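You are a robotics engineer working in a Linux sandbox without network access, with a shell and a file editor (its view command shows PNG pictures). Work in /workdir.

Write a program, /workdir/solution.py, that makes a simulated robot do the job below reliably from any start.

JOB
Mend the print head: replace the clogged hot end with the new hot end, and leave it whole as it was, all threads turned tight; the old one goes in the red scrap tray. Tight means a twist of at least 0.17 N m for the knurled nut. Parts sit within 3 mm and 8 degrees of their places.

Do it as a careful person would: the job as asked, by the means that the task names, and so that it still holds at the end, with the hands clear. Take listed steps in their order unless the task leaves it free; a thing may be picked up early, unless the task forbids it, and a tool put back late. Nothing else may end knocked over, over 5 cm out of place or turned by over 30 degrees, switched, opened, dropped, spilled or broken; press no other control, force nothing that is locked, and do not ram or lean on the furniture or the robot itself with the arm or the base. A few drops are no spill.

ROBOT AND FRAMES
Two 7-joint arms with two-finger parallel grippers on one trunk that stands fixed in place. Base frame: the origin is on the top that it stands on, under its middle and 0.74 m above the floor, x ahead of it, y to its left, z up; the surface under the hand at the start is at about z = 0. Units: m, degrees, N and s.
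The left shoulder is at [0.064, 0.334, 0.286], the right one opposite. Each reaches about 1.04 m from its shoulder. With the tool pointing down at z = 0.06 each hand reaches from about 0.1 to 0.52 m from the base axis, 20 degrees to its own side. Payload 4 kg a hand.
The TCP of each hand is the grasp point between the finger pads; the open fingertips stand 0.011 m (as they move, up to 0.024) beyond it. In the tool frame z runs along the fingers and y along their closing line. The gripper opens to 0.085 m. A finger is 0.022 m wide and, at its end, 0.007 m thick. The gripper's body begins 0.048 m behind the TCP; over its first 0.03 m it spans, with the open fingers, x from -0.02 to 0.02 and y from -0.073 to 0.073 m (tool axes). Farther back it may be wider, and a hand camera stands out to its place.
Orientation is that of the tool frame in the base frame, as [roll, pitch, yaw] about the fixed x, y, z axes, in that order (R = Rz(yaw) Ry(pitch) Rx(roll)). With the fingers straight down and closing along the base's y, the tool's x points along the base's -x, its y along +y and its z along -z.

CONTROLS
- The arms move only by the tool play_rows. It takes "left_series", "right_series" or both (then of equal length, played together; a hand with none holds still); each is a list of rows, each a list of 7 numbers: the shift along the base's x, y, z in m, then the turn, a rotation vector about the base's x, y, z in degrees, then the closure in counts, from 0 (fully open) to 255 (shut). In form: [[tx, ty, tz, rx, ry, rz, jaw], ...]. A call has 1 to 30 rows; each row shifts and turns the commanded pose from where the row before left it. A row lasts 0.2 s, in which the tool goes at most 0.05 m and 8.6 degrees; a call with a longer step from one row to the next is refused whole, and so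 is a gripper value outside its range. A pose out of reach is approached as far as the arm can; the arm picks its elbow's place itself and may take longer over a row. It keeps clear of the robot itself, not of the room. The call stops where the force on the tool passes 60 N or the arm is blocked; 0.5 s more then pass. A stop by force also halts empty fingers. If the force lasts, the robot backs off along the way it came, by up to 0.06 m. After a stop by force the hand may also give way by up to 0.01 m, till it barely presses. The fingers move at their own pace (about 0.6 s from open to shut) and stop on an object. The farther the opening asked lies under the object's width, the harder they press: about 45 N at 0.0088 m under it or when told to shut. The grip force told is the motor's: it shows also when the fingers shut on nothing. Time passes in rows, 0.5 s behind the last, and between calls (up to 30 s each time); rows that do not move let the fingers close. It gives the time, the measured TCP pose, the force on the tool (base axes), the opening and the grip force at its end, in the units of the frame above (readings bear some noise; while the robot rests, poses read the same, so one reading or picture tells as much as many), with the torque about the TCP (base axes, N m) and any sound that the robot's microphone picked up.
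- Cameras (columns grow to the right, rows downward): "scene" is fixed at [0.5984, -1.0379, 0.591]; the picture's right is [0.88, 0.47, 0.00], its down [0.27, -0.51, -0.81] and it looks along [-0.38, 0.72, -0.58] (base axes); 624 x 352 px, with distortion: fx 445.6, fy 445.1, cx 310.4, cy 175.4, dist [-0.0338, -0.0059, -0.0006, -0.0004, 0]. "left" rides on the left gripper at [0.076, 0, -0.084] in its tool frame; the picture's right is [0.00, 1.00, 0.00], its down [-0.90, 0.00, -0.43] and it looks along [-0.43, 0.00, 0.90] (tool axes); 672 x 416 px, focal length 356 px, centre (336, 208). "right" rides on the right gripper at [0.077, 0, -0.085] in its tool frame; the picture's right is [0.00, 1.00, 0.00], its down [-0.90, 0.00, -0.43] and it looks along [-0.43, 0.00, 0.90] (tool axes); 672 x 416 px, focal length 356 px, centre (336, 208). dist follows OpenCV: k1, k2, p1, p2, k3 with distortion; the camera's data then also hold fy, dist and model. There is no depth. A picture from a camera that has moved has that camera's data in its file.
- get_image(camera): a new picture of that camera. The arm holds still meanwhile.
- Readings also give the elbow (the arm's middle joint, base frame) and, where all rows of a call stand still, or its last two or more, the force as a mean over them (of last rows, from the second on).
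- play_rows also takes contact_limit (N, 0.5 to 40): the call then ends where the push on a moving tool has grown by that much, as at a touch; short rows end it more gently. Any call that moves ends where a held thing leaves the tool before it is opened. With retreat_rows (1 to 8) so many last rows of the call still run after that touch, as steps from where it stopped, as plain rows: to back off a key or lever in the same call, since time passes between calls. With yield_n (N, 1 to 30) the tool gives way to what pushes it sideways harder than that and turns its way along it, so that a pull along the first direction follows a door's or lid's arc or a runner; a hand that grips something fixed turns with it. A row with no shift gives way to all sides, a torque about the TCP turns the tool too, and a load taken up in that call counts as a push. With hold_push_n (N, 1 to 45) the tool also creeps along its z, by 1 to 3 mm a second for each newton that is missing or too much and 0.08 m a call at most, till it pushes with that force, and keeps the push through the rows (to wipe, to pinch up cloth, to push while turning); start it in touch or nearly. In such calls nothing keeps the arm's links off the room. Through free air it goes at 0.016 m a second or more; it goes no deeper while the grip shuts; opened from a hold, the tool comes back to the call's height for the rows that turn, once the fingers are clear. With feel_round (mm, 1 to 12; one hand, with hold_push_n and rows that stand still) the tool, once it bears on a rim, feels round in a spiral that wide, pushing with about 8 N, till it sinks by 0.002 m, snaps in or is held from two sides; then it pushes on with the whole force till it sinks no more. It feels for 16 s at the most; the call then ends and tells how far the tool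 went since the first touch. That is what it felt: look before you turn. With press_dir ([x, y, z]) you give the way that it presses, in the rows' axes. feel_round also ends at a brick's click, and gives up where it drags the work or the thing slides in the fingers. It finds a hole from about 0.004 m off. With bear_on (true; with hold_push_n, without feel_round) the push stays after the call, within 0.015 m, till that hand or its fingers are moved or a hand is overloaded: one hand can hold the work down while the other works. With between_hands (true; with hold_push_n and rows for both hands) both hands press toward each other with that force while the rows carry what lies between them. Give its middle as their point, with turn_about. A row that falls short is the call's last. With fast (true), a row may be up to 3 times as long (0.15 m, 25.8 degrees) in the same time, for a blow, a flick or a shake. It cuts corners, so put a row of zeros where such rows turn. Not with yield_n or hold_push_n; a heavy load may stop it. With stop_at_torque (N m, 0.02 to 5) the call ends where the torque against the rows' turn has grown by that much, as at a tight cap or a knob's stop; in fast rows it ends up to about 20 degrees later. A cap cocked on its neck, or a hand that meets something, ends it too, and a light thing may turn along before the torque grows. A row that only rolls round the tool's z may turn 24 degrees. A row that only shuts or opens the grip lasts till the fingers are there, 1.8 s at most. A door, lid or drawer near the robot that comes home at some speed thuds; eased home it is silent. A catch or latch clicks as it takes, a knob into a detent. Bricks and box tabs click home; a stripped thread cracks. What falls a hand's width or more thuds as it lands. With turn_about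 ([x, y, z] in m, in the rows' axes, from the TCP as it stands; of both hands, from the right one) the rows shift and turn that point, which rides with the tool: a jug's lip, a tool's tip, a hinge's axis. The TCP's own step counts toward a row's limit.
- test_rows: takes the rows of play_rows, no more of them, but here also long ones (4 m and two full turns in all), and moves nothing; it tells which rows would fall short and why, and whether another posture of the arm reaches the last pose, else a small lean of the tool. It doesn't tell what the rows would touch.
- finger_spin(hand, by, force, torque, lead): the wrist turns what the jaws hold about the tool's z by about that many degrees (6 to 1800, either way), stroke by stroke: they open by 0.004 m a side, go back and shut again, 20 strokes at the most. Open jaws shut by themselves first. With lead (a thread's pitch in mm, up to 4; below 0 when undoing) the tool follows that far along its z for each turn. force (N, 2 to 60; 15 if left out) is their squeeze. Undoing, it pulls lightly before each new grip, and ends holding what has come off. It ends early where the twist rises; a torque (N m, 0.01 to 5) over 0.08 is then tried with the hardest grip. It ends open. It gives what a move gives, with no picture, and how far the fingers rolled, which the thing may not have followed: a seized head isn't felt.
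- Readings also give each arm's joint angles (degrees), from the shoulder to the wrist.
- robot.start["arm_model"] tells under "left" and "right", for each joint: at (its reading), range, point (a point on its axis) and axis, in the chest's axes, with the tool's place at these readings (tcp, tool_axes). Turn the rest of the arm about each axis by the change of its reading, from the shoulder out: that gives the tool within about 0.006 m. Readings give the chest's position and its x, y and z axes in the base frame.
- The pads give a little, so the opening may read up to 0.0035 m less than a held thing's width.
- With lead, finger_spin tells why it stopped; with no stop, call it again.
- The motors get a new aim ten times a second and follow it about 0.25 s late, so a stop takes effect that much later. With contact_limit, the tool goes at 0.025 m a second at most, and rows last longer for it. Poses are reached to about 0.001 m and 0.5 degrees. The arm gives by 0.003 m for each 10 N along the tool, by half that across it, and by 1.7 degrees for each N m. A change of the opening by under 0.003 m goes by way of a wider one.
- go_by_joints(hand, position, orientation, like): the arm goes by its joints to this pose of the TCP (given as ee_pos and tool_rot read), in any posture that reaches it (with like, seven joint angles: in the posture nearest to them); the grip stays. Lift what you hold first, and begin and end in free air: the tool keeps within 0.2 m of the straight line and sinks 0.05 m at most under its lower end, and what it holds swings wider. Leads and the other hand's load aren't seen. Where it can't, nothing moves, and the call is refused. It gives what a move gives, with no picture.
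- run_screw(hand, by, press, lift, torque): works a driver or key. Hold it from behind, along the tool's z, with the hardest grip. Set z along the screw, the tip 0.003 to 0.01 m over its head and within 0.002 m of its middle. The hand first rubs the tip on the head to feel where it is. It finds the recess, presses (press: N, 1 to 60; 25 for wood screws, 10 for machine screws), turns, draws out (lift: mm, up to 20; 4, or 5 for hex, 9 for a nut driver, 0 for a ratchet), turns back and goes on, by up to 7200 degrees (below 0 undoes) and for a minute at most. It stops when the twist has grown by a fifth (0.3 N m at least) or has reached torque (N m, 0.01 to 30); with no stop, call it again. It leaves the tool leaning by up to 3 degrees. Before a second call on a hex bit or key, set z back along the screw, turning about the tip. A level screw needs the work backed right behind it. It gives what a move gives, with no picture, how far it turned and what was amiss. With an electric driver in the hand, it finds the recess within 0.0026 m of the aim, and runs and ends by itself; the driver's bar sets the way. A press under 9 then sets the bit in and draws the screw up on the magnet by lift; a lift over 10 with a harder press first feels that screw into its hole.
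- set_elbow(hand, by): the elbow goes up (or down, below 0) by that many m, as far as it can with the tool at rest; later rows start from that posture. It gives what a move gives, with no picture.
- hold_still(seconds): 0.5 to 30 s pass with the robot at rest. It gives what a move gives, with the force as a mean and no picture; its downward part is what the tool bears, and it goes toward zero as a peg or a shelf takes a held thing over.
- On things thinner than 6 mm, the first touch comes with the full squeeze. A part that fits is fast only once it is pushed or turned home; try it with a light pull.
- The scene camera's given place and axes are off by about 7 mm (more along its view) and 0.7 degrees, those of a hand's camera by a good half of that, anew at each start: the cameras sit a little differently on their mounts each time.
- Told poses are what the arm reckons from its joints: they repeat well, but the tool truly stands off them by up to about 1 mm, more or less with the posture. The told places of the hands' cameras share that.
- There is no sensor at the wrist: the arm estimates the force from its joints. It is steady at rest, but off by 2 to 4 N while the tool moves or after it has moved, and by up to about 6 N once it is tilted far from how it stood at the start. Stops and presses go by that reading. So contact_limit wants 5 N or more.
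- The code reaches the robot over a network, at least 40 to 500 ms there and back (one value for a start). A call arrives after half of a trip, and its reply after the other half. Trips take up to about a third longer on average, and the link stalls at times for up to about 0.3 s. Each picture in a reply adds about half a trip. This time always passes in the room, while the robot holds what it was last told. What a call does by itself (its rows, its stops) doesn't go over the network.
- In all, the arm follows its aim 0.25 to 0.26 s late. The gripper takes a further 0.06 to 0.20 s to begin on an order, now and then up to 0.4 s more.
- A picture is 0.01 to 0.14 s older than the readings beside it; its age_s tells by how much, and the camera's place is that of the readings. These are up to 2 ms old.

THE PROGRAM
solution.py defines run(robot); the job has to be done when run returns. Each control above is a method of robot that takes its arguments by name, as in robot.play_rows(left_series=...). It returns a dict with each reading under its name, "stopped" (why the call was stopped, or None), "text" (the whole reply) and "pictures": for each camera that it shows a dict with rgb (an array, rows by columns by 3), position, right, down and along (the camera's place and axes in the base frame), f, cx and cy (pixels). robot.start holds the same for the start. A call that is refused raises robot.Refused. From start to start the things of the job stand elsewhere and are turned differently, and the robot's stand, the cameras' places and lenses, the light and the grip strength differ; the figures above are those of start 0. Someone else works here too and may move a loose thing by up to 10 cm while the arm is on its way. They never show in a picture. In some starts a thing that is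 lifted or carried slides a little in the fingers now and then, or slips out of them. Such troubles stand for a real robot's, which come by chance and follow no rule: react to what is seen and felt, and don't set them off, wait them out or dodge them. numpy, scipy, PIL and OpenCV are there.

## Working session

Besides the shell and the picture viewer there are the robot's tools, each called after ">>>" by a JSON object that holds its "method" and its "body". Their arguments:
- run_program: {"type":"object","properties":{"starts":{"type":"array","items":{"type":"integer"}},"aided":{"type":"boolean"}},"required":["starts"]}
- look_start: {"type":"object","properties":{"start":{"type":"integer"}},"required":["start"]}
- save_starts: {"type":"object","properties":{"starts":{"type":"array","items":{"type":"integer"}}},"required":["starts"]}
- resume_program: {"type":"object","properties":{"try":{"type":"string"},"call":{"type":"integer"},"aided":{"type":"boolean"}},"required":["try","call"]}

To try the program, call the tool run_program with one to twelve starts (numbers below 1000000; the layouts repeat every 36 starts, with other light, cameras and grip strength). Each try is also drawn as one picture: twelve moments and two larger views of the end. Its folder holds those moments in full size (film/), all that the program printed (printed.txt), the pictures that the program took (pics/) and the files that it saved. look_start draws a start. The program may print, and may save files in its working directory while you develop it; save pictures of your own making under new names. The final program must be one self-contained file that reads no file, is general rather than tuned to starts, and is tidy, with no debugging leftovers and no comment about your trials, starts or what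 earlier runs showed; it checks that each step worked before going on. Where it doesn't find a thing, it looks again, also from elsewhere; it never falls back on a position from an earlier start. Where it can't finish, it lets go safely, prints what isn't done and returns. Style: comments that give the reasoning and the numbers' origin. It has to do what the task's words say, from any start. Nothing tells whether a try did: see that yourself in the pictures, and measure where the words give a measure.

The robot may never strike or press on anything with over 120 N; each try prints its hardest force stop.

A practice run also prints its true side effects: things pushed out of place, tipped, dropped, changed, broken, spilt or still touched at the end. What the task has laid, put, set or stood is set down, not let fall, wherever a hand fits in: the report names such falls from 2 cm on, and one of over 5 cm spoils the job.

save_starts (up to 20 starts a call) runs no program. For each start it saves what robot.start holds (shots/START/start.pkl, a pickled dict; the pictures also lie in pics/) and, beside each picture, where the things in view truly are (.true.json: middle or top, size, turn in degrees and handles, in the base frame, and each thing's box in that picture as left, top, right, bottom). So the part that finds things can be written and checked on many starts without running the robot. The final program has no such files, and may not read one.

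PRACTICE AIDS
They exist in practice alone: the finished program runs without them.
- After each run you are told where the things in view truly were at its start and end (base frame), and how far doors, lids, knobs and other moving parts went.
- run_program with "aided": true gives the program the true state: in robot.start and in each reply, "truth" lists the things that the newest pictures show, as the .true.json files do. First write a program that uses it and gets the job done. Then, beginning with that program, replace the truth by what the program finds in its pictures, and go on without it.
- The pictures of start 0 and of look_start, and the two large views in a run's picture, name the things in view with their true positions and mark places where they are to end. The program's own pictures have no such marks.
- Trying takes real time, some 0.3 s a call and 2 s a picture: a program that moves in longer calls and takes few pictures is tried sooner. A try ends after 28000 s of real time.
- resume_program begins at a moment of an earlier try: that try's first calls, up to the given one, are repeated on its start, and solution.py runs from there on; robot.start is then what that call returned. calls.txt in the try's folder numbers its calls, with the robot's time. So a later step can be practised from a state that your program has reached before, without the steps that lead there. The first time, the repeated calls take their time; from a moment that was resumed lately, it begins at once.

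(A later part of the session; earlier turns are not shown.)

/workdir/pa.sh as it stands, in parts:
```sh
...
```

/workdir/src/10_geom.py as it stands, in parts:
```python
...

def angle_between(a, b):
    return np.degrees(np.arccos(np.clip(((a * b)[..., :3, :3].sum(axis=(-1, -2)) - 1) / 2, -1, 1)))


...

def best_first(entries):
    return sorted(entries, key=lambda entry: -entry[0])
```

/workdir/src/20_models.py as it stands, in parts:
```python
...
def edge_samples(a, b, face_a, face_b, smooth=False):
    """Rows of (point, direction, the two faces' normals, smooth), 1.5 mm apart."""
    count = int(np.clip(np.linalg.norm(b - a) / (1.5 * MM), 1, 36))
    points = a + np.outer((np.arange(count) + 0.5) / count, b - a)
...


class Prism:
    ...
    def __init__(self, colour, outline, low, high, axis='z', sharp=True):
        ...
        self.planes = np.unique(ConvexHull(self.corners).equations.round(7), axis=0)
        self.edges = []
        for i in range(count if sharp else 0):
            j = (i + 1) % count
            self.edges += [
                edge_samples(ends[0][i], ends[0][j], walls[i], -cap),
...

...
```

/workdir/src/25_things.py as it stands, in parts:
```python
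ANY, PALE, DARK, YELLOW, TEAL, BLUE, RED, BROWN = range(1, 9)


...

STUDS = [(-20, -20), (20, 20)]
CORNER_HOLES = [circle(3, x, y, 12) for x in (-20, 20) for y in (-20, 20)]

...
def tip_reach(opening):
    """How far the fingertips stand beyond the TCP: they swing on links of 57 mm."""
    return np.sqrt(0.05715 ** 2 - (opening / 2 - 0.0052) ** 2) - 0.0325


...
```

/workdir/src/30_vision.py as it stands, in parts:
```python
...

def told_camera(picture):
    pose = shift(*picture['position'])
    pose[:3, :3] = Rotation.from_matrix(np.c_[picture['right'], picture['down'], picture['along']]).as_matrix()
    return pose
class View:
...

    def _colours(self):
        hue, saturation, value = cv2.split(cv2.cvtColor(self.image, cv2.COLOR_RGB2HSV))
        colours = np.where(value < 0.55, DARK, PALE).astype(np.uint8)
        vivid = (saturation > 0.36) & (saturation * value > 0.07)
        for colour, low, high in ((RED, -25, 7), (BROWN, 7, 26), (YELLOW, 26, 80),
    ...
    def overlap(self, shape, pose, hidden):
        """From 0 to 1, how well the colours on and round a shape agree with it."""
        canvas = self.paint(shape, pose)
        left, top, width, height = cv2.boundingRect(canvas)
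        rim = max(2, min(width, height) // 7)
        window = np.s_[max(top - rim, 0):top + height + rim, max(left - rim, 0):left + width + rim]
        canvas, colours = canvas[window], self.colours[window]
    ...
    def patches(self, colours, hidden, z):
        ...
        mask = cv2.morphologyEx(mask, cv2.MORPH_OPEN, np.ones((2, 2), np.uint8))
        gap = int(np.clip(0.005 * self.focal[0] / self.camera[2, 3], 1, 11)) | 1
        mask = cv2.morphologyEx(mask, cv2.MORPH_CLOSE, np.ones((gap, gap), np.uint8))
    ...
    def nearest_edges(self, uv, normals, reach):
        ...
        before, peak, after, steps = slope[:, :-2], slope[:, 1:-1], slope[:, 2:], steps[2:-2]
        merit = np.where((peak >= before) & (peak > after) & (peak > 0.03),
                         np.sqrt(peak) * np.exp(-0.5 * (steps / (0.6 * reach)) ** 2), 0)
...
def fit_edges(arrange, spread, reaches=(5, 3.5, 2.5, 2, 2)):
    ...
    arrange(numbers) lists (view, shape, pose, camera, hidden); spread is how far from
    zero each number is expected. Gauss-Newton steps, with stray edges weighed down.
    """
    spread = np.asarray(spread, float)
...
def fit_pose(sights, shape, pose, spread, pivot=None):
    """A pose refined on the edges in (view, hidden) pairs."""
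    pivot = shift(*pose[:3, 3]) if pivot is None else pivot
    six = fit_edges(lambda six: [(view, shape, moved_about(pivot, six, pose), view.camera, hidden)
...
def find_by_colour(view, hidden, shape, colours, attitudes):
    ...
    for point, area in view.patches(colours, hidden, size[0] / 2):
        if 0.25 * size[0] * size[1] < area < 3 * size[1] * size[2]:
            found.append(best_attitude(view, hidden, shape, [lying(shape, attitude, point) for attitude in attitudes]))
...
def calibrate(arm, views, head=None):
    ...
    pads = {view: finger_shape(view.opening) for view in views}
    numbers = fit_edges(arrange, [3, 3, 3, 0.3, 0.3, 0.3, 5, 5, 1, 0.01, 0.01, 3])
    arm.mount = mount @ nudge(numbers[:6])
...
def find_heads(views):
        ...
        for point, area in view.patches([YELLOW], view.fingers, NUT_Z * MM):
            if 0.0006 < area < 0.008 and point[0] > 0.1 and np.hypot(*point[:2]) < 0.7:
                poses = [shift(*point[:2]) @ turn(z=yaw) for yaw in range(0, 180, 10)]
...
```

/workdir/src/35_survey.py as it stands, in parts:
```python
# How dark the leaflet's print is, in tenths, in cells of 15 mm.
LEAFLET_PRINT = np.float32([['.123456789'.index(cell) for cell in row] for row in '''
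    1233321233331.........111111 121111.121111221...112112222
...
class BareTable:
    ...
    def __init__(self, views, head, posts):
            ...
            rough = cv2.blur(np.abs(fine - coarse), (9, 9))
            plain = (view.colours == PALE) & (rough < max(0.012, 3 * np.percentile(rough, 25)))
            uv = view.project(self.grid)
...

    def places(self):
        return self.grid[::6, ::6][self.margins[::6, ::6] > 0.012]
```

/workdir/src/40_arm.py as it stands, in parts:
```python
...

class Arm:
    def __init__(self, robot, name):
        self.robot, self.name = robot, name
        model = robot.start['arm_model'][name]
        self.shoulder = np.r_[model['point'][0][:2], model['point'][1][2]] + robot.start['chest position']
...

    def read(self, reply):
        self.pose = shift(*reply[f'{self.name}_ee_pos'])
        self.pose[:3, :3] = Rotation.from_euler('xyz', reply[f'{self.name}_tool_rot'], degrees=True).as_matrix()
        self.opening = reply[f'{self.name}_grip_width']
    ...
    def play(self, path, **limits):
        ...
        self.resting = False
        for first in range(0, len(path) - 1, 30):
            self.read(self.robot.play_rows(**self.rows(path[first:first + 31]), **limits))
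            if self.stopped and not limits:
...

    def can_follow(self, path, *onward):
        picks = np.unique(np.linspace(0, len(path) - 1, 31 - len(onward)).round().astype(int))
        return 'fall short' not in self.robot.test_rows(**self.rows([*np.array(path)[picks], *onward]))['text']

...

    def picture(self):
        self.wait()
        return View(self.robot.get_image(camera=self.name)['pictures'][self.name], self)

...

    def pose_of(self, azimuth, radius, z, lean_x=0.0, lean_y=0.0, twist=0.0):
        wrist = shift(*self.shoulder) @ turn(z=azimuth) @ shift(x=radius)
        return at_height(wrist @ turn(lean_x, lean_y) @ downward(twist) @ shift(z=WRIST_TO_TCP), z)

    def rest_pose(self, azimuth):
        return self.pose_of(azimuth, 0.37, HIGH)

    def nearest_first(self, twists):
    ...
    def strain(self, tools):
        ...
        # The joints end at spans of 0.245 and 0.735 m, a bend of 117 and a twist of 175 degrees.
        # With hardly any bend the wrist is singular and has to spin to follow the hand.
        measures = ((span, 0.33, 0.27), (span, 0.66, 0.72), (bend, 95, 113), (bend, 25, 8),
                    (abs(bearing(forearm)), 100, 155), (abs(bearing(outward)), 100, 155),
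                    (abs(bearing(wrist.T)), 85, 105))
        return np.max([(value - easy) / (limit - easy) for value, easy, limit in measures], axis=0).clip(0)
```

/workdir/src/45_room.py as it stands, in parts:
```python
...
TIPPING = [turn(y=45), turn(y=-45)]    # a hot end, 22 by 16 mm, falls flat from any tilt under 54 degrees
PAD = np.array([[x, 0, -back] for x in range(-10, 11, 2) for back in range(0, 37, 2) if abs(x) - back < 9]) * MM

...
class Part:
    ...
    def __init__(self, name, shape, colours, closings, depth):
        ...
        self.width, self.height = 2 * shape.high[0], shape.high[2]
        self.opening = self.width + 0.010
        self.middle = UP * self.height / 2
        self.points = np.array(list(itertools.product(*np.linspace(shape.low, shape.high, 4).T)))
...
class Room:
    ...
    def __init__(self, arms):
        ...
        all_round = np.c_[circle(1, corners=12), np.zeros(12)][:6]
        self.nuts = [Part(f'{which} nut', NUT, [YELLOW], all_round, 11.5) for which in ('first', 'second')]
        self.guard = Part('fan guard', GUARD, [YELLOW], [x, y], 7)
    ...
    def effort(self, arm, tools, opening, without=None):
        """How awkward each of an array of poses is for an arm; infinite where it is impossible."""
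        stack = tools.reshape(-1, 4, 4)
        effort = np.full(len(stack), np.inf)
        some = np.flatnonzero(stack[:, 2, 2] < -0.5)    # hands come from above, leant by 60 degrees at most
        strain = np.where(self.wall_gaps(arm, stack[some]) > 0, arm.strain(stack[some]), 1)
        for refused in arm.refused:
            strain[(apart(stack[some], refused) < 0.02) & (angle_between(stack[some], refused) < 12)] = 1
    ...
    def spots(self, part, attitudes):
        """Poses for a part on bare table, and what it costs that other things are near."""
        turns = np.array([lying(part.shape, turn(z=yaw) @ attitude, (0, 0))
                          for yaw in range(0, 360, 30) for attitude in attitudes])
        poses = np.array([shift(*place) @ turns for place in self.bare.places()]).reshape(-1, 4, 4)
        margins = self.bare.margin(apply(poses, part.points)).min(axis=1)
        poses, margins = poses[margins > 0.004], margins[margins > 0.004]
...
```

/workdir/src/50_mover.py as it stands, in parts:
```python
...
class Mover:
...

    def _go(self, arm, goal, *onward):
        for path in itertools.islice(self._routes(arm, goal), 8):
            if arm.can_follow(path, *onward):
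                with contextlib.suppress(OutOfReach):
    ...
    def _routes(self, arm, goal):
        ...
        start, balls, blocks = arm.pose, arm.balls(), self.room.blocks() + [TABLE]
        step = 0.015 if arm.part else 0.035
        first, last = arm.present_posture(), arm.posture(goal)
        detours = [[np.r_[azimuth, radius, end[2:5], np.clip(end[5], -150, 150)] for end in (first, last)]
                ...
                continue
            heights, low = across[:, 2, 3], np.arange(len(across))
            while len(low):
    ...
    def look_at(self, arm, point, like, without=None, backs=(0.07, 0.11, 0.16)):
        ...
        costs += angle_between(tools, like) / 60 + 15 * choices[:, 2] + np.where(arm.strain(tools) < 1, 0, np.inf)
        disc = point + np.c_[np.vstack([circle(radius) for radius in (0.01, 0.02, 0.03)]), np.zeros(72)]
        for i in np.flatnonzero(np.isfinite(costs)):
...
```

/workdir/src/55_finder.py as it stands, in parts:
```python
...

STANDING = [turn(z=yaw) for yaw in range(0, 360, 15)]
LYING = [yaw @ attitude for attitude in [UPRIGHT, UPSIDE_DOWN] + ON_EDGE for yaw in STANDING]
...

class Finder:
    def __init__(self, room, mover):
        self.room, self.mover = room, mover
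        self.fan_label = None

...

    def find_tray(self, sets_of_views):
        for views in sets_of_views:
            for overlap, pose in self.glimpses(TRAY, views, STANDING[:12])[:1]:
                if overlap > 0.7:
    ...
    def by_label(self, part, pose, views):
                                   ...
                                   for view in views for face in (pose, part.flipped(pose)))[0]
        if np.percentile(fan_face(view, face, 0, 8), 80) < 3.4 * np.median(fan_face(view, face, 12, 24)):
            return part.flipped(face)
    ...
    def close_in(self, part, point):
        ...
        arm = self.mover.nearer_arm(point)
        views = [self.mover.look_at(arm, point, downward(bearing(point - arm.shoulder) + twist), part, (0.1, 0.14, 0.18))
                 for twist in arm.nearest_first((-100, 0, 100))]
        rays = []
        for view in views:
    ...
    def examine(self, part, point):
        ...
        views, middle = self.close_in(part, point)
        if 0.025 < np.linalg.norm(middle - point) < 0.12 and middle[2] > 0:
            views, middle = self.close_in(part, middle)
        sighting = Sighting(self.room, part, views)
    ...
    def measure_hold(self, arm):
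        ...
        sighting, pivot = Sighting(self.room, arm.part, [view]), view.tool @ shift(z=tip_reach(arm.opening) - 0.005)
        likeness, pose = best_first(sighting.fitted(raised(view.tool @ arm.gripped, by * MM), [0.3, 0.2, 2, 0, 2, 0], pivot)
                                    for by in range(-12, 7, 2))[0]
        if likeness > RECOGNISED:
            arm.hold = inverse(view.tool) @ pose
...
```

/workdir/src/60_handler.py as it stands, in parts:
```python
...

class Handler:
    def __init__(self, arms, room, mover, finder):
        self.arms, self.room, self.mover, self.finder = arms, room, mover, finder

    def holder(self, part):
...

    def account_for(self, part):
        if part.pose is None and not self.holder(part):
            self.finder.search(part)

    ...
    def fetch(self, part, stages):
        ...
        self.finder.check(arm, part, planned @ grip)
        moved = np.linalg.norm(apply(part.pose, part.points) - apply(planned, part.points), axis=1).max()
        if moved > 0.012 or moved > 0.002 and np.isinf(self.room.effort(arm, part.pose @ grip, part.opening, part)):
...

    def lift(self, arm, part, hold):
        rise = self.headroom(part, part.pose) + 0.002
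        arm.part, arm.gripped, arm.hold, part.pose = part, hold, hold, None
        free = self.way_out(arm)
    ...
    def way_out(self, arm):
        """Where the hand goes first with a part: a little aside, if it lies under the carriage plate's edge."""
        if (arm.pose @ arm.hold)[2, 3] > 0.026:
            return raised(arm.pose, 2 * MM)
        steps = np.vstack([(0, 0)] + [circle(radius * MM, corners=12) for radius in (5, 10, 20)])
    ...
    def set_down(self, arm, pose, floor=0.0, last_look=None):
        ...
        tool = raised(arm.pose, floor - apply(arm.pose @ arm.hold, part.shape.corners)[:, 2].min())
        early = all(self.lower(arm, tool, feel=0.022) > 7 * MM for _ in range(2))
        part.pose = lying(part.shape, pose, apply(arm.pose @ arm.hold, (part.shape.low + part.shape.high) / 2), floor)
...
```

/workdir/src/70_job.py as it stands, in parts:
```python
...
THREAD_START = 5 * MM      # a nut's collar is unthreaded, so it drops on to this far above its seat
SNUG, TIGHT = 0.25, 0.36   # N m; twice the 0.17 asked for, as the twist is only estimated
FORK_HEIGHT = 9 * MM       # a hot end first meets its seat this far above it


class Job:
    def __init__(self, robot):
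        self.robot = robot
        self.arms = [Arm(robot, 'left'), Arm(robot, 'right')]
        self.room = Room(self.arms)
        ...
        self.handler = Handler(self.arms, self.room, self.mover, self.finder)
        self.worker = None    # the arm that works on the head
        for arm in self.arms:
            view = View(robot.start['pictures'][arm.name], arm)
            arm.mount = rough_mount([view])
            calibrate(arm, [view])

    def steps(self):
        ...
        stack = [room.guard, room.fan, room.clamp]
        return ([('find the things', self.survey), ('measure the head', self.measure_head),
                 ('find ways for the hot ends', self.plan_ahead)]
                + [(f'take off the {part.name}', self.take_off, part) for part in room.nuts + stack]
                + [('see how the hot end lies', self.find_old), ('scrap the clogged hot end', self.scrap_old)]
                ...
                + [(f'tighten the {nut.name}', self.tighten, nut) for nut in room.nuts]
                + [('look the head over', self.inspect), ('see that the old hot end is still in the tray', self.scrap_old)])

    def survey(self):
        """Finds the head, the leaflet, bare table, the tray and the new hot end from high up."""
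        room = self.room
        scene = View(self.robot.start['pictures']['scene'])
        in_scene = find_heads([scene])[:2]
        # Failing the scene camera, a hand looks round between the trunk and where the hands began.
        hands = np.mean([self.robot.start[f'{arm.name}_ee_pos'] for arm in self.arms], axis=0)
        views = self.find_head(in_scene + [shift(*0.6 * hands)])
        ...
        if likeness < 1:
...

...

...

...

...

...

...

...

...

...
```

```bash
cd /workdir && cp -r src src_bak5 && cat sub.py && cat > src/00_head.py <<'EOF'
"""Mends the print head: the clogged hot end is replaced by the new one.

The head is a stack on two studs. From the top: two knurled nuts, the fan guard, the fan,
the clamp and the hot end. In the order of the leaflet that stands on the table, the program

1. finds the head, the scrap tray, the new hot end and bare table in the cameras' pictures,
2. unscrews the nuts and lays them, the guard, the fan and the clamp on the table,
3. sets the clogged hot end down in the tray and the new one in its seat,
4. stacks the parts again as they were, screws the nuts on and tightens them,
5. looks the result over and takes the hands clear.

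There is no depth, so things are placed by fitting models of their edges to the pictures. The
parts have less play on the studs than a hand camera's told place has error, so the camera's
mount is first measured on the finger pads, which are in each of its pictures.

A part is looked at before it is gripped, while it is held and once it is fitted, and it is
let go only when it is felt to stand. A step that finds something amiss raises Trouble and is
begun again from what is seen then: a part that has slid, fallen or been moved is searched
for, righted if need be, and gripped anew.

Lengths are in metres, except those that are multiplied by MM in the end. Angles are in degrees.
"""

EOF
cat > e10.py <<'EOF'
from sub import sub
# ---- geometry and shapes
sub('10', '''def best_first(entries):
''', '''def best_first(entries):
    """Tuples sorted by their first item, a merit."""
''')
sub('10', '''def angle_between(a, b):
''', '''def angle_between(a, b):
    """How far two poses, or stacks of them, are turned from each other."""
''')
sub('20', '''    """Rows of (point, direction, the two faces' normals, smooth), 1.5 mm apart."""
''', '''    """Rows of (point, direction, the two faces' normals, smooth), 1.5 mm apart: 3 pixels in a close view."""
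''')
sub('20', '''        self.edges = []
        for i in range(count if sharp else 0):
''', '''        self.edges = []
        # Walls that meet at under 37 degrees stand for a round one, where only the outline shows.
        for i in range(count if sharp else 0):
''')
sub('25', '''ANY, PALE, DARK, YELLOW, TEAL, BLUE, RED, BROWN = range(1, 9)
''', '''# The classes of colour that a pixel is sorted into. A prism of colour ANY is not judged by its colour.
ANY, PALE, DARK, YELLOW, TEAL, BLUE, RED, BROWN = range(1, 9)
''')
sub('25', '''STUDS = [(-20, -20), (20, 20)]
''', '''STUDS = [(-20, -20), (20, 20)]    # in two opposite ones of the fan's four corner holes
''')
sub('25', '''    """How far the fingertips stand beyond the TCP: they swing on links of 57 mm."""
''', '''    """How far the fingertips stand beyond the TCP: 11 mm open and 24 mm shut, as they swing on links of 57 mm."""
''')
# ---- vision
sub('30', '''def told_camera(picture):
''', '''def told_camera(picture):
    """The camera's pose as the robot tells it: x to the picture's right, y down, z along the view."""
''')
sub('30', '''    def _colours(self):
''', '''    def _colours(self):
        """Each pixel's class. The limits of hue lie between the parts' own hues; a pixel that is
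        nearly grey or nearly black has no hue to speak of, only the camera's grain."""
''')
sub('30', '''        """From 0 to 1, how well the colours on and round a shape agree with it."""
''', '''        """From 0 to 1, how well the colours on and round a shape agree with it.

        It is each colour's intersection over union, and 0 if most of the shape is hidden.
        """
''')
sub('30', '''        gap = int(np.clip(0.005''', '''        # Gaps under 5 mm are closed, so that a hot end's fins or the guard's bars make one patch.
        gap = int(np.clip(0.005''')
sub('30', '''        merit = np.where((peak >= before)''', '''        # A step of under 3 % of white may be grain. A parabola through the peak places it between samples.
        merit = np.where((peak >= before)''')
sub('30', '''    zero each number is expected. Gauss-Newton steps, with stray edges weighed down.
''', '''    zero each number is expected. Gauss-Newton steps, with stray edges weighed down and
    with the reach of the search for edges, in pixels, shrinking as the fit improves.
''')
sub('30', '''    """A pose refined on the edges in (view, hidden) pairs."""
''', '''    """A pose refined on the edges in (view, hidden) pairs; spread is in mm and degrees, as for nudge."""
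''')
sub('30', '''        if 0.25 * size[0] * size[1] < area''', '''        # From a part of its smallest face up to three faces at once.
        if 0.25 * size[0] * size[1] < area''')
sub('30', '''    numbers = fit_edges(arrange, [3, 3, 3''', '''    # Six numbers for the mount, whose told axes are good to 0.3 degrees, and six for the head, which stands level.
    numbers = fit_edges(arrange, [3, 3, 3''')
sub('30', '''            if 0.0006 < area < 0.008 and''', '''            # The guard alone has 0.0025 m^2: less shows through its grille, more with its sides and the nuts.
            if 0.0006 < area < 0.008 and''')
sub('35', '''# How dark the leaflet's print is, in tenths, in cells of 15 mm.
''', '''# The leaflet is white on white, so it is found by its print. This is how dark that is,
# in tenths, in cells of 15 mm, with two rows of cells to a line.
''')
sub('35', '''            plain = (view.colours == PALE)''', '''            # The smoothest quarter of a picture shows what the camera's own grain amounts to.
            plain = (view.colours == PALE)''')
sub('35', '''    def places(self):
''', '''    def places(self):
        """Points 18 mm apart that have room at least for a nut, the smallest part."""
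''')
# ---- arm
sub('40', '''class Arm:
''', '''class Arm:
    """The robot's controls for one arm, its last readings, and a model of its reach."""

''')
sub('40', '''    def read(self, reply):
''', '''    def read(self, reply):
        """Takes in a reply. The fingers have lost their part if they are within 4 mm: none is thinner than 9."""
''')
sub('40', '''        for first in range(0, len(path) - 1, 30):
''', '''        for first in range(0, len(path) - 1, 30):    # a call takes 30 rows
''')
sub('40', '''    def can_follow(self, path, *onward):
''', '''    def can_follow(self, path, *onward):
        """Whether the robot finds a path, thinned out to one call's rows, and the onward poses in reach."""
''')
sub('40', '''    def picture(self):
''', '''    def picture(self):
        """A view from rest, because a picture is up to 0.14 s older than the readings beside it."""
''')
sub('40', '''    def pose_of(self, azimuth, radius, z, lean_x=0.0, lean_y=0.0, twist=0.0):
''', '''    def pose_of(self, azimuth, radius, z, lean_x=0.0, lean_y=0.0, twist=0.0):
        """The reverse of posture."""
''')
sub('40', '''    def rest_pose(self, azimuth):
''', '''    def rest_pose(self, azimuth):
        """Above everything, and drawn in about as far as the elbow folds with ease."""
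''')
sub('40', '''        # With hardly any bend the wrist is singular and has to spin to follow the hand.
''', '''        # With hardly any bend the wrist is singular and has to spin to follow the hand.
        # Swung round by much over a quarter turn, the upper arm comes to the trunk.
''')
sub('40', "(abs(bearing(wrist.T)), 85, 105))", "(abs(bearing(wrist.T)), 88, 98))")
# ---- room
sub('45', '''PAD = np.array([[x, 0''', '''# Points on a pad's face, from its tip back; its corners are rounded.
PAD = np.array([[x, 0''')
sub('45', '''        self.opening = self.width + 0.010
''', '''        self.opening = self.width + 0.010    # 5 mm a side: enough for any error of sight, yet narrow
''')
sub('45', '''        return self.shape is NUT and self.pose is not None and apart(self.pose, self.seat) < 2 * MM \\
            and tilt(self.pose) < 8 and (self.pose - self.seat)[2, 3] < 7 * MM
''', '''        """Whether it is a nut that is on its thread, which begins 5 mm above its seat."""
        return (self.shape is NUT and self.pose is not None and apart(self.pose, self.seat) < 2 * MM
                and tilt(self.pose) < 8 and (self.pose - self.seat)[2, 3] < 7 * MM)
''')
sub('45', '''        """How awkward each of an array of poses is for an arm; infinite where it is impossible."""
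''', '''        """How awkward each of an array of poses is for an arm; infinite where it is impossible.

        This sets the scale of all costs: 2 at a joint's limit, 1 for each radian that the hand
        leans, and up to 1 for each thing that is nearer than 20 mm. 20 stands for a last resort.
        """
''')
sub('45', '''        """Poses for a part on bare table, and what it costs that other things are near."""
''', '''        """Poses for a part on bare table, and what it costs that other things are near.

        It needs a finger's thickness of room all round, and is the better off up to 30 mm.
        """
''')
sub('45', '''        self.nuts = [Part(''', '''        # The fingertips stop 2 to 4 mm short of a part's underside, clear of what it lies on.
        self.nuts = [Part(''')
# ---- mover
sub('50', '''    def _go(self, arm, goal, *onward):
''', '''    def _go(self, arm, goal, *onward):
        """Takes the first route that the robot can follow. A goal that is not reached is noted, to be avoided."""
''')
sub('50', '''        step = 0.015 if arm.part else 0.035
''', '''        step = 0.015 if arm.part else 0.035    # of the 0.05 m a row allowed; a part is carried gently
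''')
sub('50', '''            heights, low = across''', '''            # Each pose is raised until it passes 12 mm over everything.
            heights, low = across''')
sub('50', '''        disc = point + np.c_''', '''        # What counts most is a free sight of a disc as large as a part.
        disc = point + np.c_''')
# ---- finder
sub('55', '''STANDING = [turn''', '''# Attitudes from which a fit is begun: upright, on any face, and leaning anyhow.
STANDING = [turn''')
sub('55', '''class Finder:
''', '''class Finder:
    """Keeps the room's poses true to what the cameras show."""

''')
sub('55', '''    def find_tray(self, sets_of_views):
''', '''    def find_tray(self, sets_of_views):
        """The tray is the only large red thing, so its colour alone identifies it."""
''')
sub('55', '''        if np.percentile(fan_face''', '''        # The label is 5 to 8 times as bright as the blades round it, the bare hub 2.5 times at most.
        if np.percentile(fan_face''')
sub('55', '''        views = [self.mover.look_at(arm, point, downward(bearing(point - arm.shoulder) + twist), part, (0.1, 0.14, 0.18))
                 for twist in arm.nearest_first((-100, 0, 100))]
''', '''        outward = bearing(point - arm.shoulder)
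        views = [self.mover.look_at(arm, point, downward(outward + twist), part, (0.1, 0.14, 0.18))
                 for twist in arm.nearest_first((-100, 0, 100))]
''')
sub('55', '''        if 0.025 < np.linalg.norm(middle - point) < 0.12 and middle[2] > 0:
''', '''        # If the aim was off by half a part or more, the views are taken anew.
        if 0.025 < np.linalg.norm(middle - point) < 0.12 and middle[2] > 0:
''')
sub('55', '''        likeness, pose = best_first(sighting.fitted(raised(view.tool @ arm.gripped, by * MM), [0.3, 0.2, 2, 0, 2, 0], pivot)
                                    for by in range(-12, 7, 2))[0]
''', '''        guesses = [raised(view.tool @ arm.gripped, by * MM) for by in range(-12, 7, 2)]
        likeness, pose = best_first(sighting.fitted(guess, [0.3, 0.2, 2, 0, 2, 0], pivot) for guess in guesses)[0]
''')
# ---- handler
sub('60', '''class Handler:
''', '''class Handler:
    """Plans grips and places, and carries parts between them."""

''')
sub('60', '''    def account_for(self, part):
''', '''    def account_for(self, part):
        """Searches for a part unless it is held or its place is known."""
''')
sub('60', '''        for _ in range(6):
            to_choose_grip''', '''        for _ in range(6):    # a carry for each of the five stages, and one to spare
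            to_choose_grip''')
sub('60', '''        moved = np.linalg.norm(apply(part.pose''', '''        # A small correction leaves the plan good, as long as the fingers still have room.
        moved = np.linalg.norm(apply(part.pose''')
sub('60', '''    def lift(self, arm, part, hold):
''', '''    def lift(self, arm, part, hold):
        """Lifts a gripped part clear. The parts weigh next to nothing, so a pull of 15 N means that it is caught."""
''')
sub('60', '''        if (arm.pose @ arm.hold)[2, 3] > 0.026:
''', '''        if (arm.pose @ arm.hold)[2, 3] > 0.026:    # the plate's underside
''')
sub('60', '''        early = all(self.lower''', '''        # A touch well above the floor is believed only if it is felt twice, since the force reading wavers.
        early = all(self.lower''')
# ---- job
sub('70', '''SNUG, TIGHT = 0.25, 0.36   # N m; twice the 0.17 asked for, as the twist is only estimated
''', '''SNUG, TIGHT = 0.25, 0.36   # N m; 1.5 and 2 times the 0.17 asked for, as the twist is only estimated
''')
sub('70', '''class Job:
''', '''class Job:
    """The steps of the repair."""

''')
sub('70', '''        self.worker = None    # the arm that works on the head
        for arm in self.arms:
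            view = View(robot.start['pictures'][arm.name], arm)
            arm.mount = rough_mount([view])
            calibrate(arm, [view])
''', '''        self.worker = None    # the arm that works on the head
''')
sub('70', '''        return ([('find the things', self.survey), ('measure the head', self.measure_head),
                 ('find ways for the hot ends', self.plan_ahead)]
''', '''        return ([("measure the cameras' mounts", self.measure_mounts), ('find the things', self.survey),
                 ('measure the head', self.measure_head), ('find ways for the hot ends', self.plan_ahead)]
''')
sub('70', '''                + [('look the head over', self.inspect), ('see that the old hot end is still in the tray', self.scrap_old)])
''', '''                + [('look the head over', self.inspect),
                   ('see that the clogged hot end is still in the tray', self.scrap_old)])

    def measure_mounts(self):
        for arm in self.arms:
            view = View(self.robot.start['pictures'][arm.name], arm)
            arm.mount = rough_mount([view])
            calibrate(arm, [view])
''')
sub('70', '''        if likeness < 1:
''', '''        if likeness < 1:    # summed over the five views, so at least two of them have to show it
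''')
sub('70', '''    def measure_head(self):
''', '''    def measure_head(self):
        """Places the head and the worker's camera exactly; the black nozzle tells which way the head faces."""
''')
sub('70', '''    def tray_goal(self):
''', '''    def tray_goal(self):
        """Flat on the tray's floor, at any turn, the farther from its walls the better."""
''')
sub('70', '''    def scrap_old(self):
''', '''    def scrap_old(self):
        """Sets the clogged hot end down in the tray, unless it is there, and sees that it lies inside."""
''')
sub('70', '''            self.finder.check_tray(view)
            if room.margin_in_tray(pose)''', '''            self.finder.check_tray(view)
            # A hand that is no longer where it took the view had to go and look for the tray.
            if room.margin_in_tray(pose)''')
sub('70', '''    def fit(self, part):
''', '''    def fit(self, part):
        """Puts a part in its seat and sees that it sits there."""
''')
sub('70', '''    def screw_on(self, nut):
''', '''    def screw_on(self, nut):
        """Sets a nut on its stud and spins it until it resists or the hand has followed the whole thread."""
''')
sub('70', '''        A light squeeze keeps a quick stroke from stripping the thread; if the pads skid, it is raised.
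''', '''        A light squeeze keeps a quick stroke from stripping the thread. If the pads skid, it is raised,
        and if they still skid, the lesser twist will do, which is also well over what is asked for.
''')
sub('70', '''    def inspect(self):
''', '''    def inspect(self):
        """Three views give the top parts' heights too, which are right only if all below them is seated."""
''')
EOF
python3 e10.py
for f in src/[1-6]*.py; do python3 - "$f" <<'EOF'
import sys
p=sys.argv[1]; s=open(p).read().strip('\n')+'\n\n\n'; open(p,'w').write(s)
EOF
done
python3 - <<'EOF'
p='/workdir/src/70_job.py'; s=open(p).read().strip('\n')+'\n'; open(p,'w').write(s)
EOF
cat src/*.py > /tmp/final.py; awk 'length>120{print FILENAME": "FNR": "length}' src/*.py; wc /tmp/final.py; python3 -m pyflakes /tmp/final.py; python3 -m pycodestyle --max-line-length=120 /tmp/final.py | head; cat plan.py | head -40
```

```text
def sub(p,a,b):
    import glob
    p=glob.glob(f'/workdir/src/{p}*')[0] if p.isdigit() else p
    s=open(p).read(); assert s.count(a)==1,(p,a,s.count(a)); open(p,'w').write(s.replace(a,b))

def between(n,a,b,new):
    import glob
    p=glob.glob(f'/workdir/src/{n}*')[0]; s=open(p).read(); assert s.count(a)==1,(p,a); i=s.index(a); j=s.index(b,i) if b else len(s); open(p,'w').write(s[:i]+new+s[j:])
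  2098  13565 110868 /tmp/final.py
"""Offline check of the planner: a kinematic stand-in for the robot, and no vision."""
import sys,glob,os,time,io,contextlib
from types import SimpleNamespace
from dev import *
os.chdir('/tmp'); exec(compile(''.join(open(f).read() for f in sorted(glob.glob('/workdir/src/*.py'))),'solution','exec')); os.chdir('/workdir')
import types; sys.modules['sol']=sys.modules['__main__']
def _spy(): return None
def _shape(k): return globals()[k]
def make(i):
    s=pickle.load(open(f'shots/{i}/start.pkl','rb')); th=truth(i); job=Job.__new__(Job); job.robot=SimpleNamespace(start=s)
    job.arms=[Arm(job.robot,'left'),Arm(job.robot,'right')]; room=job.room=Room(job.arms); job.mover=Mover(job.arms,room); job.finder=Finder(room,job.mover); job.handler=Handler(job.arms,room,job.mover,job.finder)
    room.set_head(tpose(th['head fan'])); job.share_work(room.head); room.set_leaflet(tpose(th["print head leaflet"])@shift(y=-.0965)); [job.mover.make_room(a,room.head) for a in job.arms]
    room.tray=tpose(th['scrap tray']) if i!=12 else shift(.08,-.183)@turn(z=-116); room.new.pose=tpose(th['hot end'])@shift(y=.0044)
    room.bare=pickle.load(open(f'v/bare{i}.pkl','rb'))
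    return job
def stub():
    def play(a,path,**k): a.resting=False; a.pose=path[-1]; a.wound=np.unwrap([a.wound]+[a.posture(p)[5] for p in path],period=360)[-1]; a.opening=a.part.width if a.part else max(WIDE_OPEN*(1-a.jaw/255),getattr(a,'w',0) if a.jaw>250 else 0); ROWS[0]+=len(path); return False
    def can(a,path,*o):
        s=a.strain(np.array(path)).max()
        if s>1.3: OUT.append('[path strain %.2f]'%s)
        return True
    Arm.play=Arm.follow=play; Arm.raise_elbow=lambda a,b:None; Arm.can_follow=can; Arm.wait=lambda a:None; Arm.picture=lambda a:SimpleNamespace(tool=a.pose)
    def spin(a,by,**k): a.stopped='come off' if by<0 else ''; a.pose=a.pose@turn(z=np.sign(by)*min(130,abs(by)/10)); a.wound=a.present_posture()[5]; return by>0
    Arm.spin=spin; Finder.check=lambda s,arm,part,like:s.mover.look_at(arm,apply(part.pose,part.middle),like,part); Finder.measure_hold=lambda s,a:a.picture(); Finder.check_tray=lambda s,v:None
    def lower(s,arm,tool,step=0,feel=0): arm.pose=tool; return 0
    Handler.lower=lower; cg,cp=Handler.first_leg,Handler.choose_place
    def choose_grip(s,part,pose,st):
        r=cg(s,part,pose,st); assert r,'NOGRIP '+part.name; arm,g=r[:2]; arm.w=part.width; T=pose@g; OUT.append('%s:%s%d(%.1f)'%(part.name[:3],arm.name[0].upper(),round(180-tilt(T)),s.room.effort(arm,T,part.opening,part))); return r
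    def choose_place(s,arm,st):
        stage,p=cp(s,arm,st); OUT.append('>%d,%d'%tuple(p[:2,3]*100) if len(stage.poses)>1 else '>'); return stage,p
    Handler.first_leg,Handler.choose_place=choose_grip,choose_place
    def find_old(j): j.room.old.pose=j.room.new.seat=raised(j.room.head,.036)
    Job.find_old=find_old
OUT=[]; ROWS=[0]
if __name__=='__main__' and len(sys.argv)>1:
    stub()
    for i in ([i for i in range(int(sys.argv[2]),36,2) if os.path.exists(f'v/bare{i}.pkl')] if sys.argv[1]=='all' else map(int,sys.argv[1:])):
        job=make(i); OUT.clear(); t0=time.time(); b=io.StringIO()
        with contextlib.redirect_stdout(b):
            try:
python3.13: No module named pyflakes
python3.13: No module named pycodestyle
```

```bash
cd /workdir && tail -8 plan.py; cat > lint.py <<'EOF'
import ast,sys,re,glob,difflib
def norm(files):
    t=ast.parse(''.join(open(f).read() for f in sorted(glob.glob(files))))
    for n in ast.walk(t):
        if isinstance(n,(ast.Module,ast.FunctionDef,ast.ClassDef)) and ast.get_docstring(n) is not None: n.body=n.body[1:]
    return ast.unparse(t).split('\n')
print('\n'.join(l[:200] for l in difflib.unified_diff(norm(sys.argv[1]+'/*.py'),norm('src/*.py'),n=0,lineterm='')))
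src=''.join(open(f).read() for f in sorted(glob.glob('src/*.py'))); t=ast.parse(src)
loads={n.id for n in ast.walk(t) if isinstance(n,ast.Name) and isinstance(n.ctx,ast.Load)}|{n.attr for n in ast.walk(t) if isinstance(n,ast.Attribute) and isinstance(n.ctx,ast.Load)}
defs={n.name for n in ast.walk(t) if isinstance(n,(ast.FunctionDef,ast.ClassDef))}|{n.id for n in ast.walk(t) if isinstance(n,ast.Name) and isinstance(n.ctx,ast.Store)}|{n.attr for n in ast.walk(t) if isinstance(n,ast.Attribute) and isinstance(n.ctx,ast.Store)}|{a.arg for n in ast.walk(t) if isinstance(n,ast.arguments) for a in n.args}
print('unused',defs-loads)
EOF
python3 lint.py src_bak5
```

```text
    px=lambda p:(int((p[0]+.15)*S),int((.2-p[1])*S))
    im[np.min(list(distances(room.posts(),P)),0)<=0]=(150,150,150); im[np.min(list(distances(room.blocks(),P)),0)<=0]=(200,160,120)
    for p in room.bare.places(): cv2.circle(im,px(p),1,(0,160,0),-1)
    for p in room.kept_free:
        if p[2]-p[3]<.03: cv2.circle(im,px(p),1,(0,120,255),-1)
    for part in room.others(None): cv2.polylines(im,[cv2.convexHull(np.array([px(p) for p in apply(part.pose,part.shape.corners)]))],True,(0,0,255))
    cv2.circle(im,px(job.arms[0].shoulder),int(.715*S),(0,0,0)); cv2.circle(im,px(job.arms[1].shoulder),int(.3*S),(0,0,0)); cv2.putText(im,str(tag),(5,20),0,.6,(0,0,0))
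    return im
--- 
+++ 
@@ -636 +636 @@
-        measures = ((span, 0.33, 0.27), (span, 0.66, 0.72), (bend, 95, 113), (bend, 25, 8), (abs(bearing(forearm)), 100, 155), (abs(bearing(outward)), 100, 155), (abs(bearing(wrist.T)), 85, 105))
+        measures = ((span, 0.33, 0.27), (span, 0.66, 0.72), (bend, 95, 113), (bend, 25, 8), (abs(bearing(forearm)), 100, 155), (abs(bearing(outward)), 100, 155), (abs(bearing(wrist.T)), 88, 98))
@@ -1059 +1059,2 @@
-        views = [self.mover.look_at(arm, point, downward(bearing(point - arm.shoulder) + twist), part, (0.1, 0.14, 0.18)) for twist in arm.nearest_first((-100, 0, 100))]
+        outward = bearing(point - arm.shoulder)
+        views = [self.mover.look_at(arm, point, downward(outward + twist), part, (0.1, 0.14, 0.18)) for twist in arm.nearest_first((-100, 0, 100))]
@@ -1097 +1098,2 @@
-        likeness, pose = best_first((sighting.fitted(raised(view.tool @ arm.gripped, by * MM), [0.3, 0.2, 2, 0, 2, 0], pivot) for by in range(-12, 7, 2)))[0]
+        guesses = [raised(view.tool @ arm.gripped, by * MM) for by in range(-12, 7, 2)]
+        likeness, pose = best_first((sighting.fitted(guess, [0.3, 0.2, 2, 0, 2, 0], pivot) for guess in guesses))[0]
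@@ -1329,4 +1330,0 @@
-        for arm in self.arms:
-            view = View(robot.start['pictures'][arm.name], arm)
-            arm.mount = rough_mount([view])
-            calibrate(arm, [view])
@@ -1337 +1335,7 @@
-        return [('find the things', self.survey), ('measure the head', self.measure_head), ('find ways for the hot ends', self.plan_ahead)] + [(f'take off the {part.name}', self.take_off, part) for p
+        return [("measure the cameras' mounts", self.measure_mounts), ('find the things', self.survey), ('measure the head', self.measure_head), ('find ways for the hot ends', self.plan_ahead)] + [(f
+
+    def measure_mounts(self):
+        for arm in self.arms:
+            view = View(self.robot.start['pictures'][arm.name], arm)
+            arm.mount = rough_mount([view])
+            calibrate(arm, [view])
unused {'__init__', '_', 'run'}
```

```bash
cd /workdir && sed -n 38,48p plan.py
```

```text
        job=make(i); OUT.clear(); t0=time.time(); b=io.StringIO()
        with contextlib.redirect_stdout(b):
            try:
                for st in job.steps()[2:-2]:
                    n=len(OUT); job.attempt(*st[1:])
                    if 'hot end' not in st[0] or 'ways' in st[0]: OUT[n:]=[o for o in OUT[n:] if o[0]=='[']
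            except Trouble as t: print('FAIL',st[0],t)
        print(i,' '.join(OUT),'%.0fs'%(time.time()-t0),sorted(set(b.getvalue().split('\n')[:-1])) or '')
def topmap(job,tag='',S=600):
    room=job.room; x,y=np.meshgrid(np.arange(-.15,.58,1/S),np.arange(.2,-.62,-1/S)); P=np.dstack([x,y,0*x+.002]); im=np.full(x.shape+(3,),255,np.uint8)
    px=lambda p:(int((p[0]+.15)*S),int((.2-p[1])*S))
```

```bash
cd /workdir && sed -i 's/job.steps()\[2:-2\]/job.steps()[3:-2]/' plan.py && grep -n "job.steps" plan.py && ls src && bash pa.sh | cut -c1-260
```

```text
41:                for st in job.steps()[3:-2]:
00_head.py
10_geom.py
20_models.py
25_things.py
30_vision.py
35_survey.py
40_arm.py
45_room.py
50_mover.py
55_finder.py
60_handler.py
70_job.py
0 clo:L0(1.7) >38,-25 clo:R0(0.6) >49,-50 new:R30(0.9) >37,-24 new:L0(0.3) > [path strain 1.45] 11s 
1 clo:L0(1.7) >28,-17 clo:R10(0.6) >50,-50 new:L0(0.4) > 11s 
2 clo:L0(1.7) >18,-9 clo:R10(0.6) >28,-46 new:R10(0.5) >20,-9 new:L0(0.4) > [path strain 1.45] 9s 
3 clo:L0(1.7) >26,-14 clo:R10(0.6) >50,-50 new:L20(3.9) >27,-16 new:L0(0.3) > [path strain 1.45] 10s 
4 clo:L0(1.8) >31,-18 clo:R10(0.5) >41,-44 new:R40(1.1) >30,-17 new:L0(0.4) > [path strain 1.39] 10s 
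5 clo:L0(1.7) >39,-22 clo:R0(0.5) >50,-50 new:L0(1.4) > [path strain 1.45] 11s 
6 clo:L0(1.7) >24,-14 clo:R20(0.7) >23,-44 new:L0(0.7) > [path strain 1.45] 10s 
7 clo:L0(1.7) >26,-14 clo:R10(0.6) >44,-53 new:R20(0.7) >26,-14 new:L0(0.3) > [path strain 1.40] 9s 
8 clo:L0(1.7) >39,-22 clo:R0(0.4) >36,-49 new:L0(1.0) >37,-24 new:L0(0.3) > [path strain 1.45] 14s 
9 clo:L0(1.7) >41,-23 clo:R0(0.4) >49,-50 new:L0(1.1) > [path strain 1.45] 12s 
10 clo:L0(1.7) >38,-27 new:L0(0.3) > 9s 
11 clo:L0(1.7) >32,-17 clo:R10(0.5) >50,-50 new:L0(0.6) > [path strain 1.45] 9s 
12 clo:L0(1.8) >8,-18 new:L0(1.3) > 10s 
13 clo:L0(1.7) >39,-23 clo:R0(0.5) >46,-37 new:R10(0.5) >38,-23 new:L0(0.3) > [path strain 1.45] 14s 
14 clo:L0(1.7) >13,-14 clo:R20(1.0) >30,-52 new:R10(0.5) >13,-9 new:L0(0.4) > [path strain 1.40] 8s 
15 clo:L0(1.7) >31,-16 clo:R20(0.8) >26,-44 new:L0(0.4) > [path strain 1.45] 10s 
16 clo:L0(1.7) >40,-29 new:L10(0.7) >35,-20 new:L0(0.3) > [path strain 1.40] [path strain 1.45] 11s 
17 clo:L0(1.7) >38,-25 clo:R0(0.6) >42,-54 new:R30(0.9) >37,-24 new:L0(0.4) > [path strain 1.45] 12s 
18 clo:L0(1.7) >38,-23 clo:R0(0.5) >49,-50 new:L20(0.8) >36,-23 new:L0(0.3) > [path strain 1.45] 14s 
19 clo:L0(1.7) >40,-25 clo:R0(0.4) >49,-50 new:R0(0.3) >40,-25 new:L0(0.7) > [path strain 1.45] 15s 
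20 clo:L0(1.7) >38,-25 clo:R0(0.6) >47,-42 new:R30(0.9) >38,-25 new:L0(0.4) > 14s 
21 clo:L0(1.7) >38,-25 clo:R0(0.6) >42,-53 new:R20(0.9) >38,-25 new:L0(0.5) > [path strain 1.40] 9s 
22 clo:L0(1.7) >38,-25 clo:R0(0.6) >49,-50 new:L0(0.3) > [path strain 1.40] [path strain 1.45] 10s 
23 clo:L0(1.7) >36,-25 clo:R10(0.5) >44,-45 new:L0(0.3) > [path strain 1.45] 8s 
24 clo:L0(1.7) >31,-14 clo:R10(0.5) >50,-50 new:L0(0.4) > [path strain 1.45] 12s 
25 clo:L0(1.7) >31,-14 clo:R10(0.6) >41,-56 new:R10(0.5) >31,-16 new:L0(0.3) > [path strain 1.45] 13s 
26 clo:L0(1.7) >18,-9 clo:R10(0.7) >48,-47 new:L30(1.4) >19,-11 new:L0(0.3) > [path strain 1.45] 9s 
27 clo:L0(1.9) >20,-10 clo:R10(0.6) >45,-53 new:R30(1.1) >19,-12 new:L0(0.4) > [path strain 1.45] 9s 
28 clo:L0(2.0) >23,-35 clo:R30(1.3) >30,-42 new:L10(2.5) >33,-31 new:L0(2.0) > 7s 
29 clo:L0(1.7) >30,-18 clo:R10(0.5) >35,-54 new:L0(0.3) > [path strain 1.40] 11s 
30 clo:L0(1.7) >38,-27 clo:L20(0.7) >23,-41 new:R10(0.5) >36,-27 new:L0(0.6) > 9s 
31 clo:L0(1.7) >33,-21 clo:R10(0.5) >42,-46 new:R10(0.5) >33,-22 new:L0(0.5) > 11s 
32 clo:L0(1.7) >38,-25 clo:R0(0.6) >38,-53 new:R50(1.5) >36,-23 new:L0(0.4) > [path strain 1.45] 12s 
33 clo:L0(1.7) >13,-9 clo:R10(0.9) >50,-50 new:L20(2.3) >15,-11 new:L0(0.3) > 8s 
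34 clo:L0(1.7) >13,-9 clo:R10(0.8) >50,-50 new:R10(0.5) >13,-9 new:L0(0.4) > [path strain 1.40] 8s 
35 clo:L0(1.7) >36,-25 clo:R10(0.5) >45,-39 new:R10(0.5) >35,-22 new:L0(0.3) > [path strain 1.45] 13s 
```

```bash
cd /workdir && cat > fin.sh <<'EOF'
#!/bin/bash
cd /workdir; cat src/*.py > solution.py; cd /tmp && python3 -c "import sys; sys.path.insert(0,'/workdir'); import solution" && md5sum /workdir/solution.py
EOF
chmod +x fin.sh && ./fin.sh && grep -n -i -E "pickle|open\(|truth|debug|trial|\bstart [0-9]" solution.py
```

```text
d2c1ce9d72f6a99184d77d27c77aeea6  /workdir/solution.py
1695:    def way_to_open(self, part):
1712:        slide, middle = self.way_to_open(part), apply(part.pose, part.middle)
```

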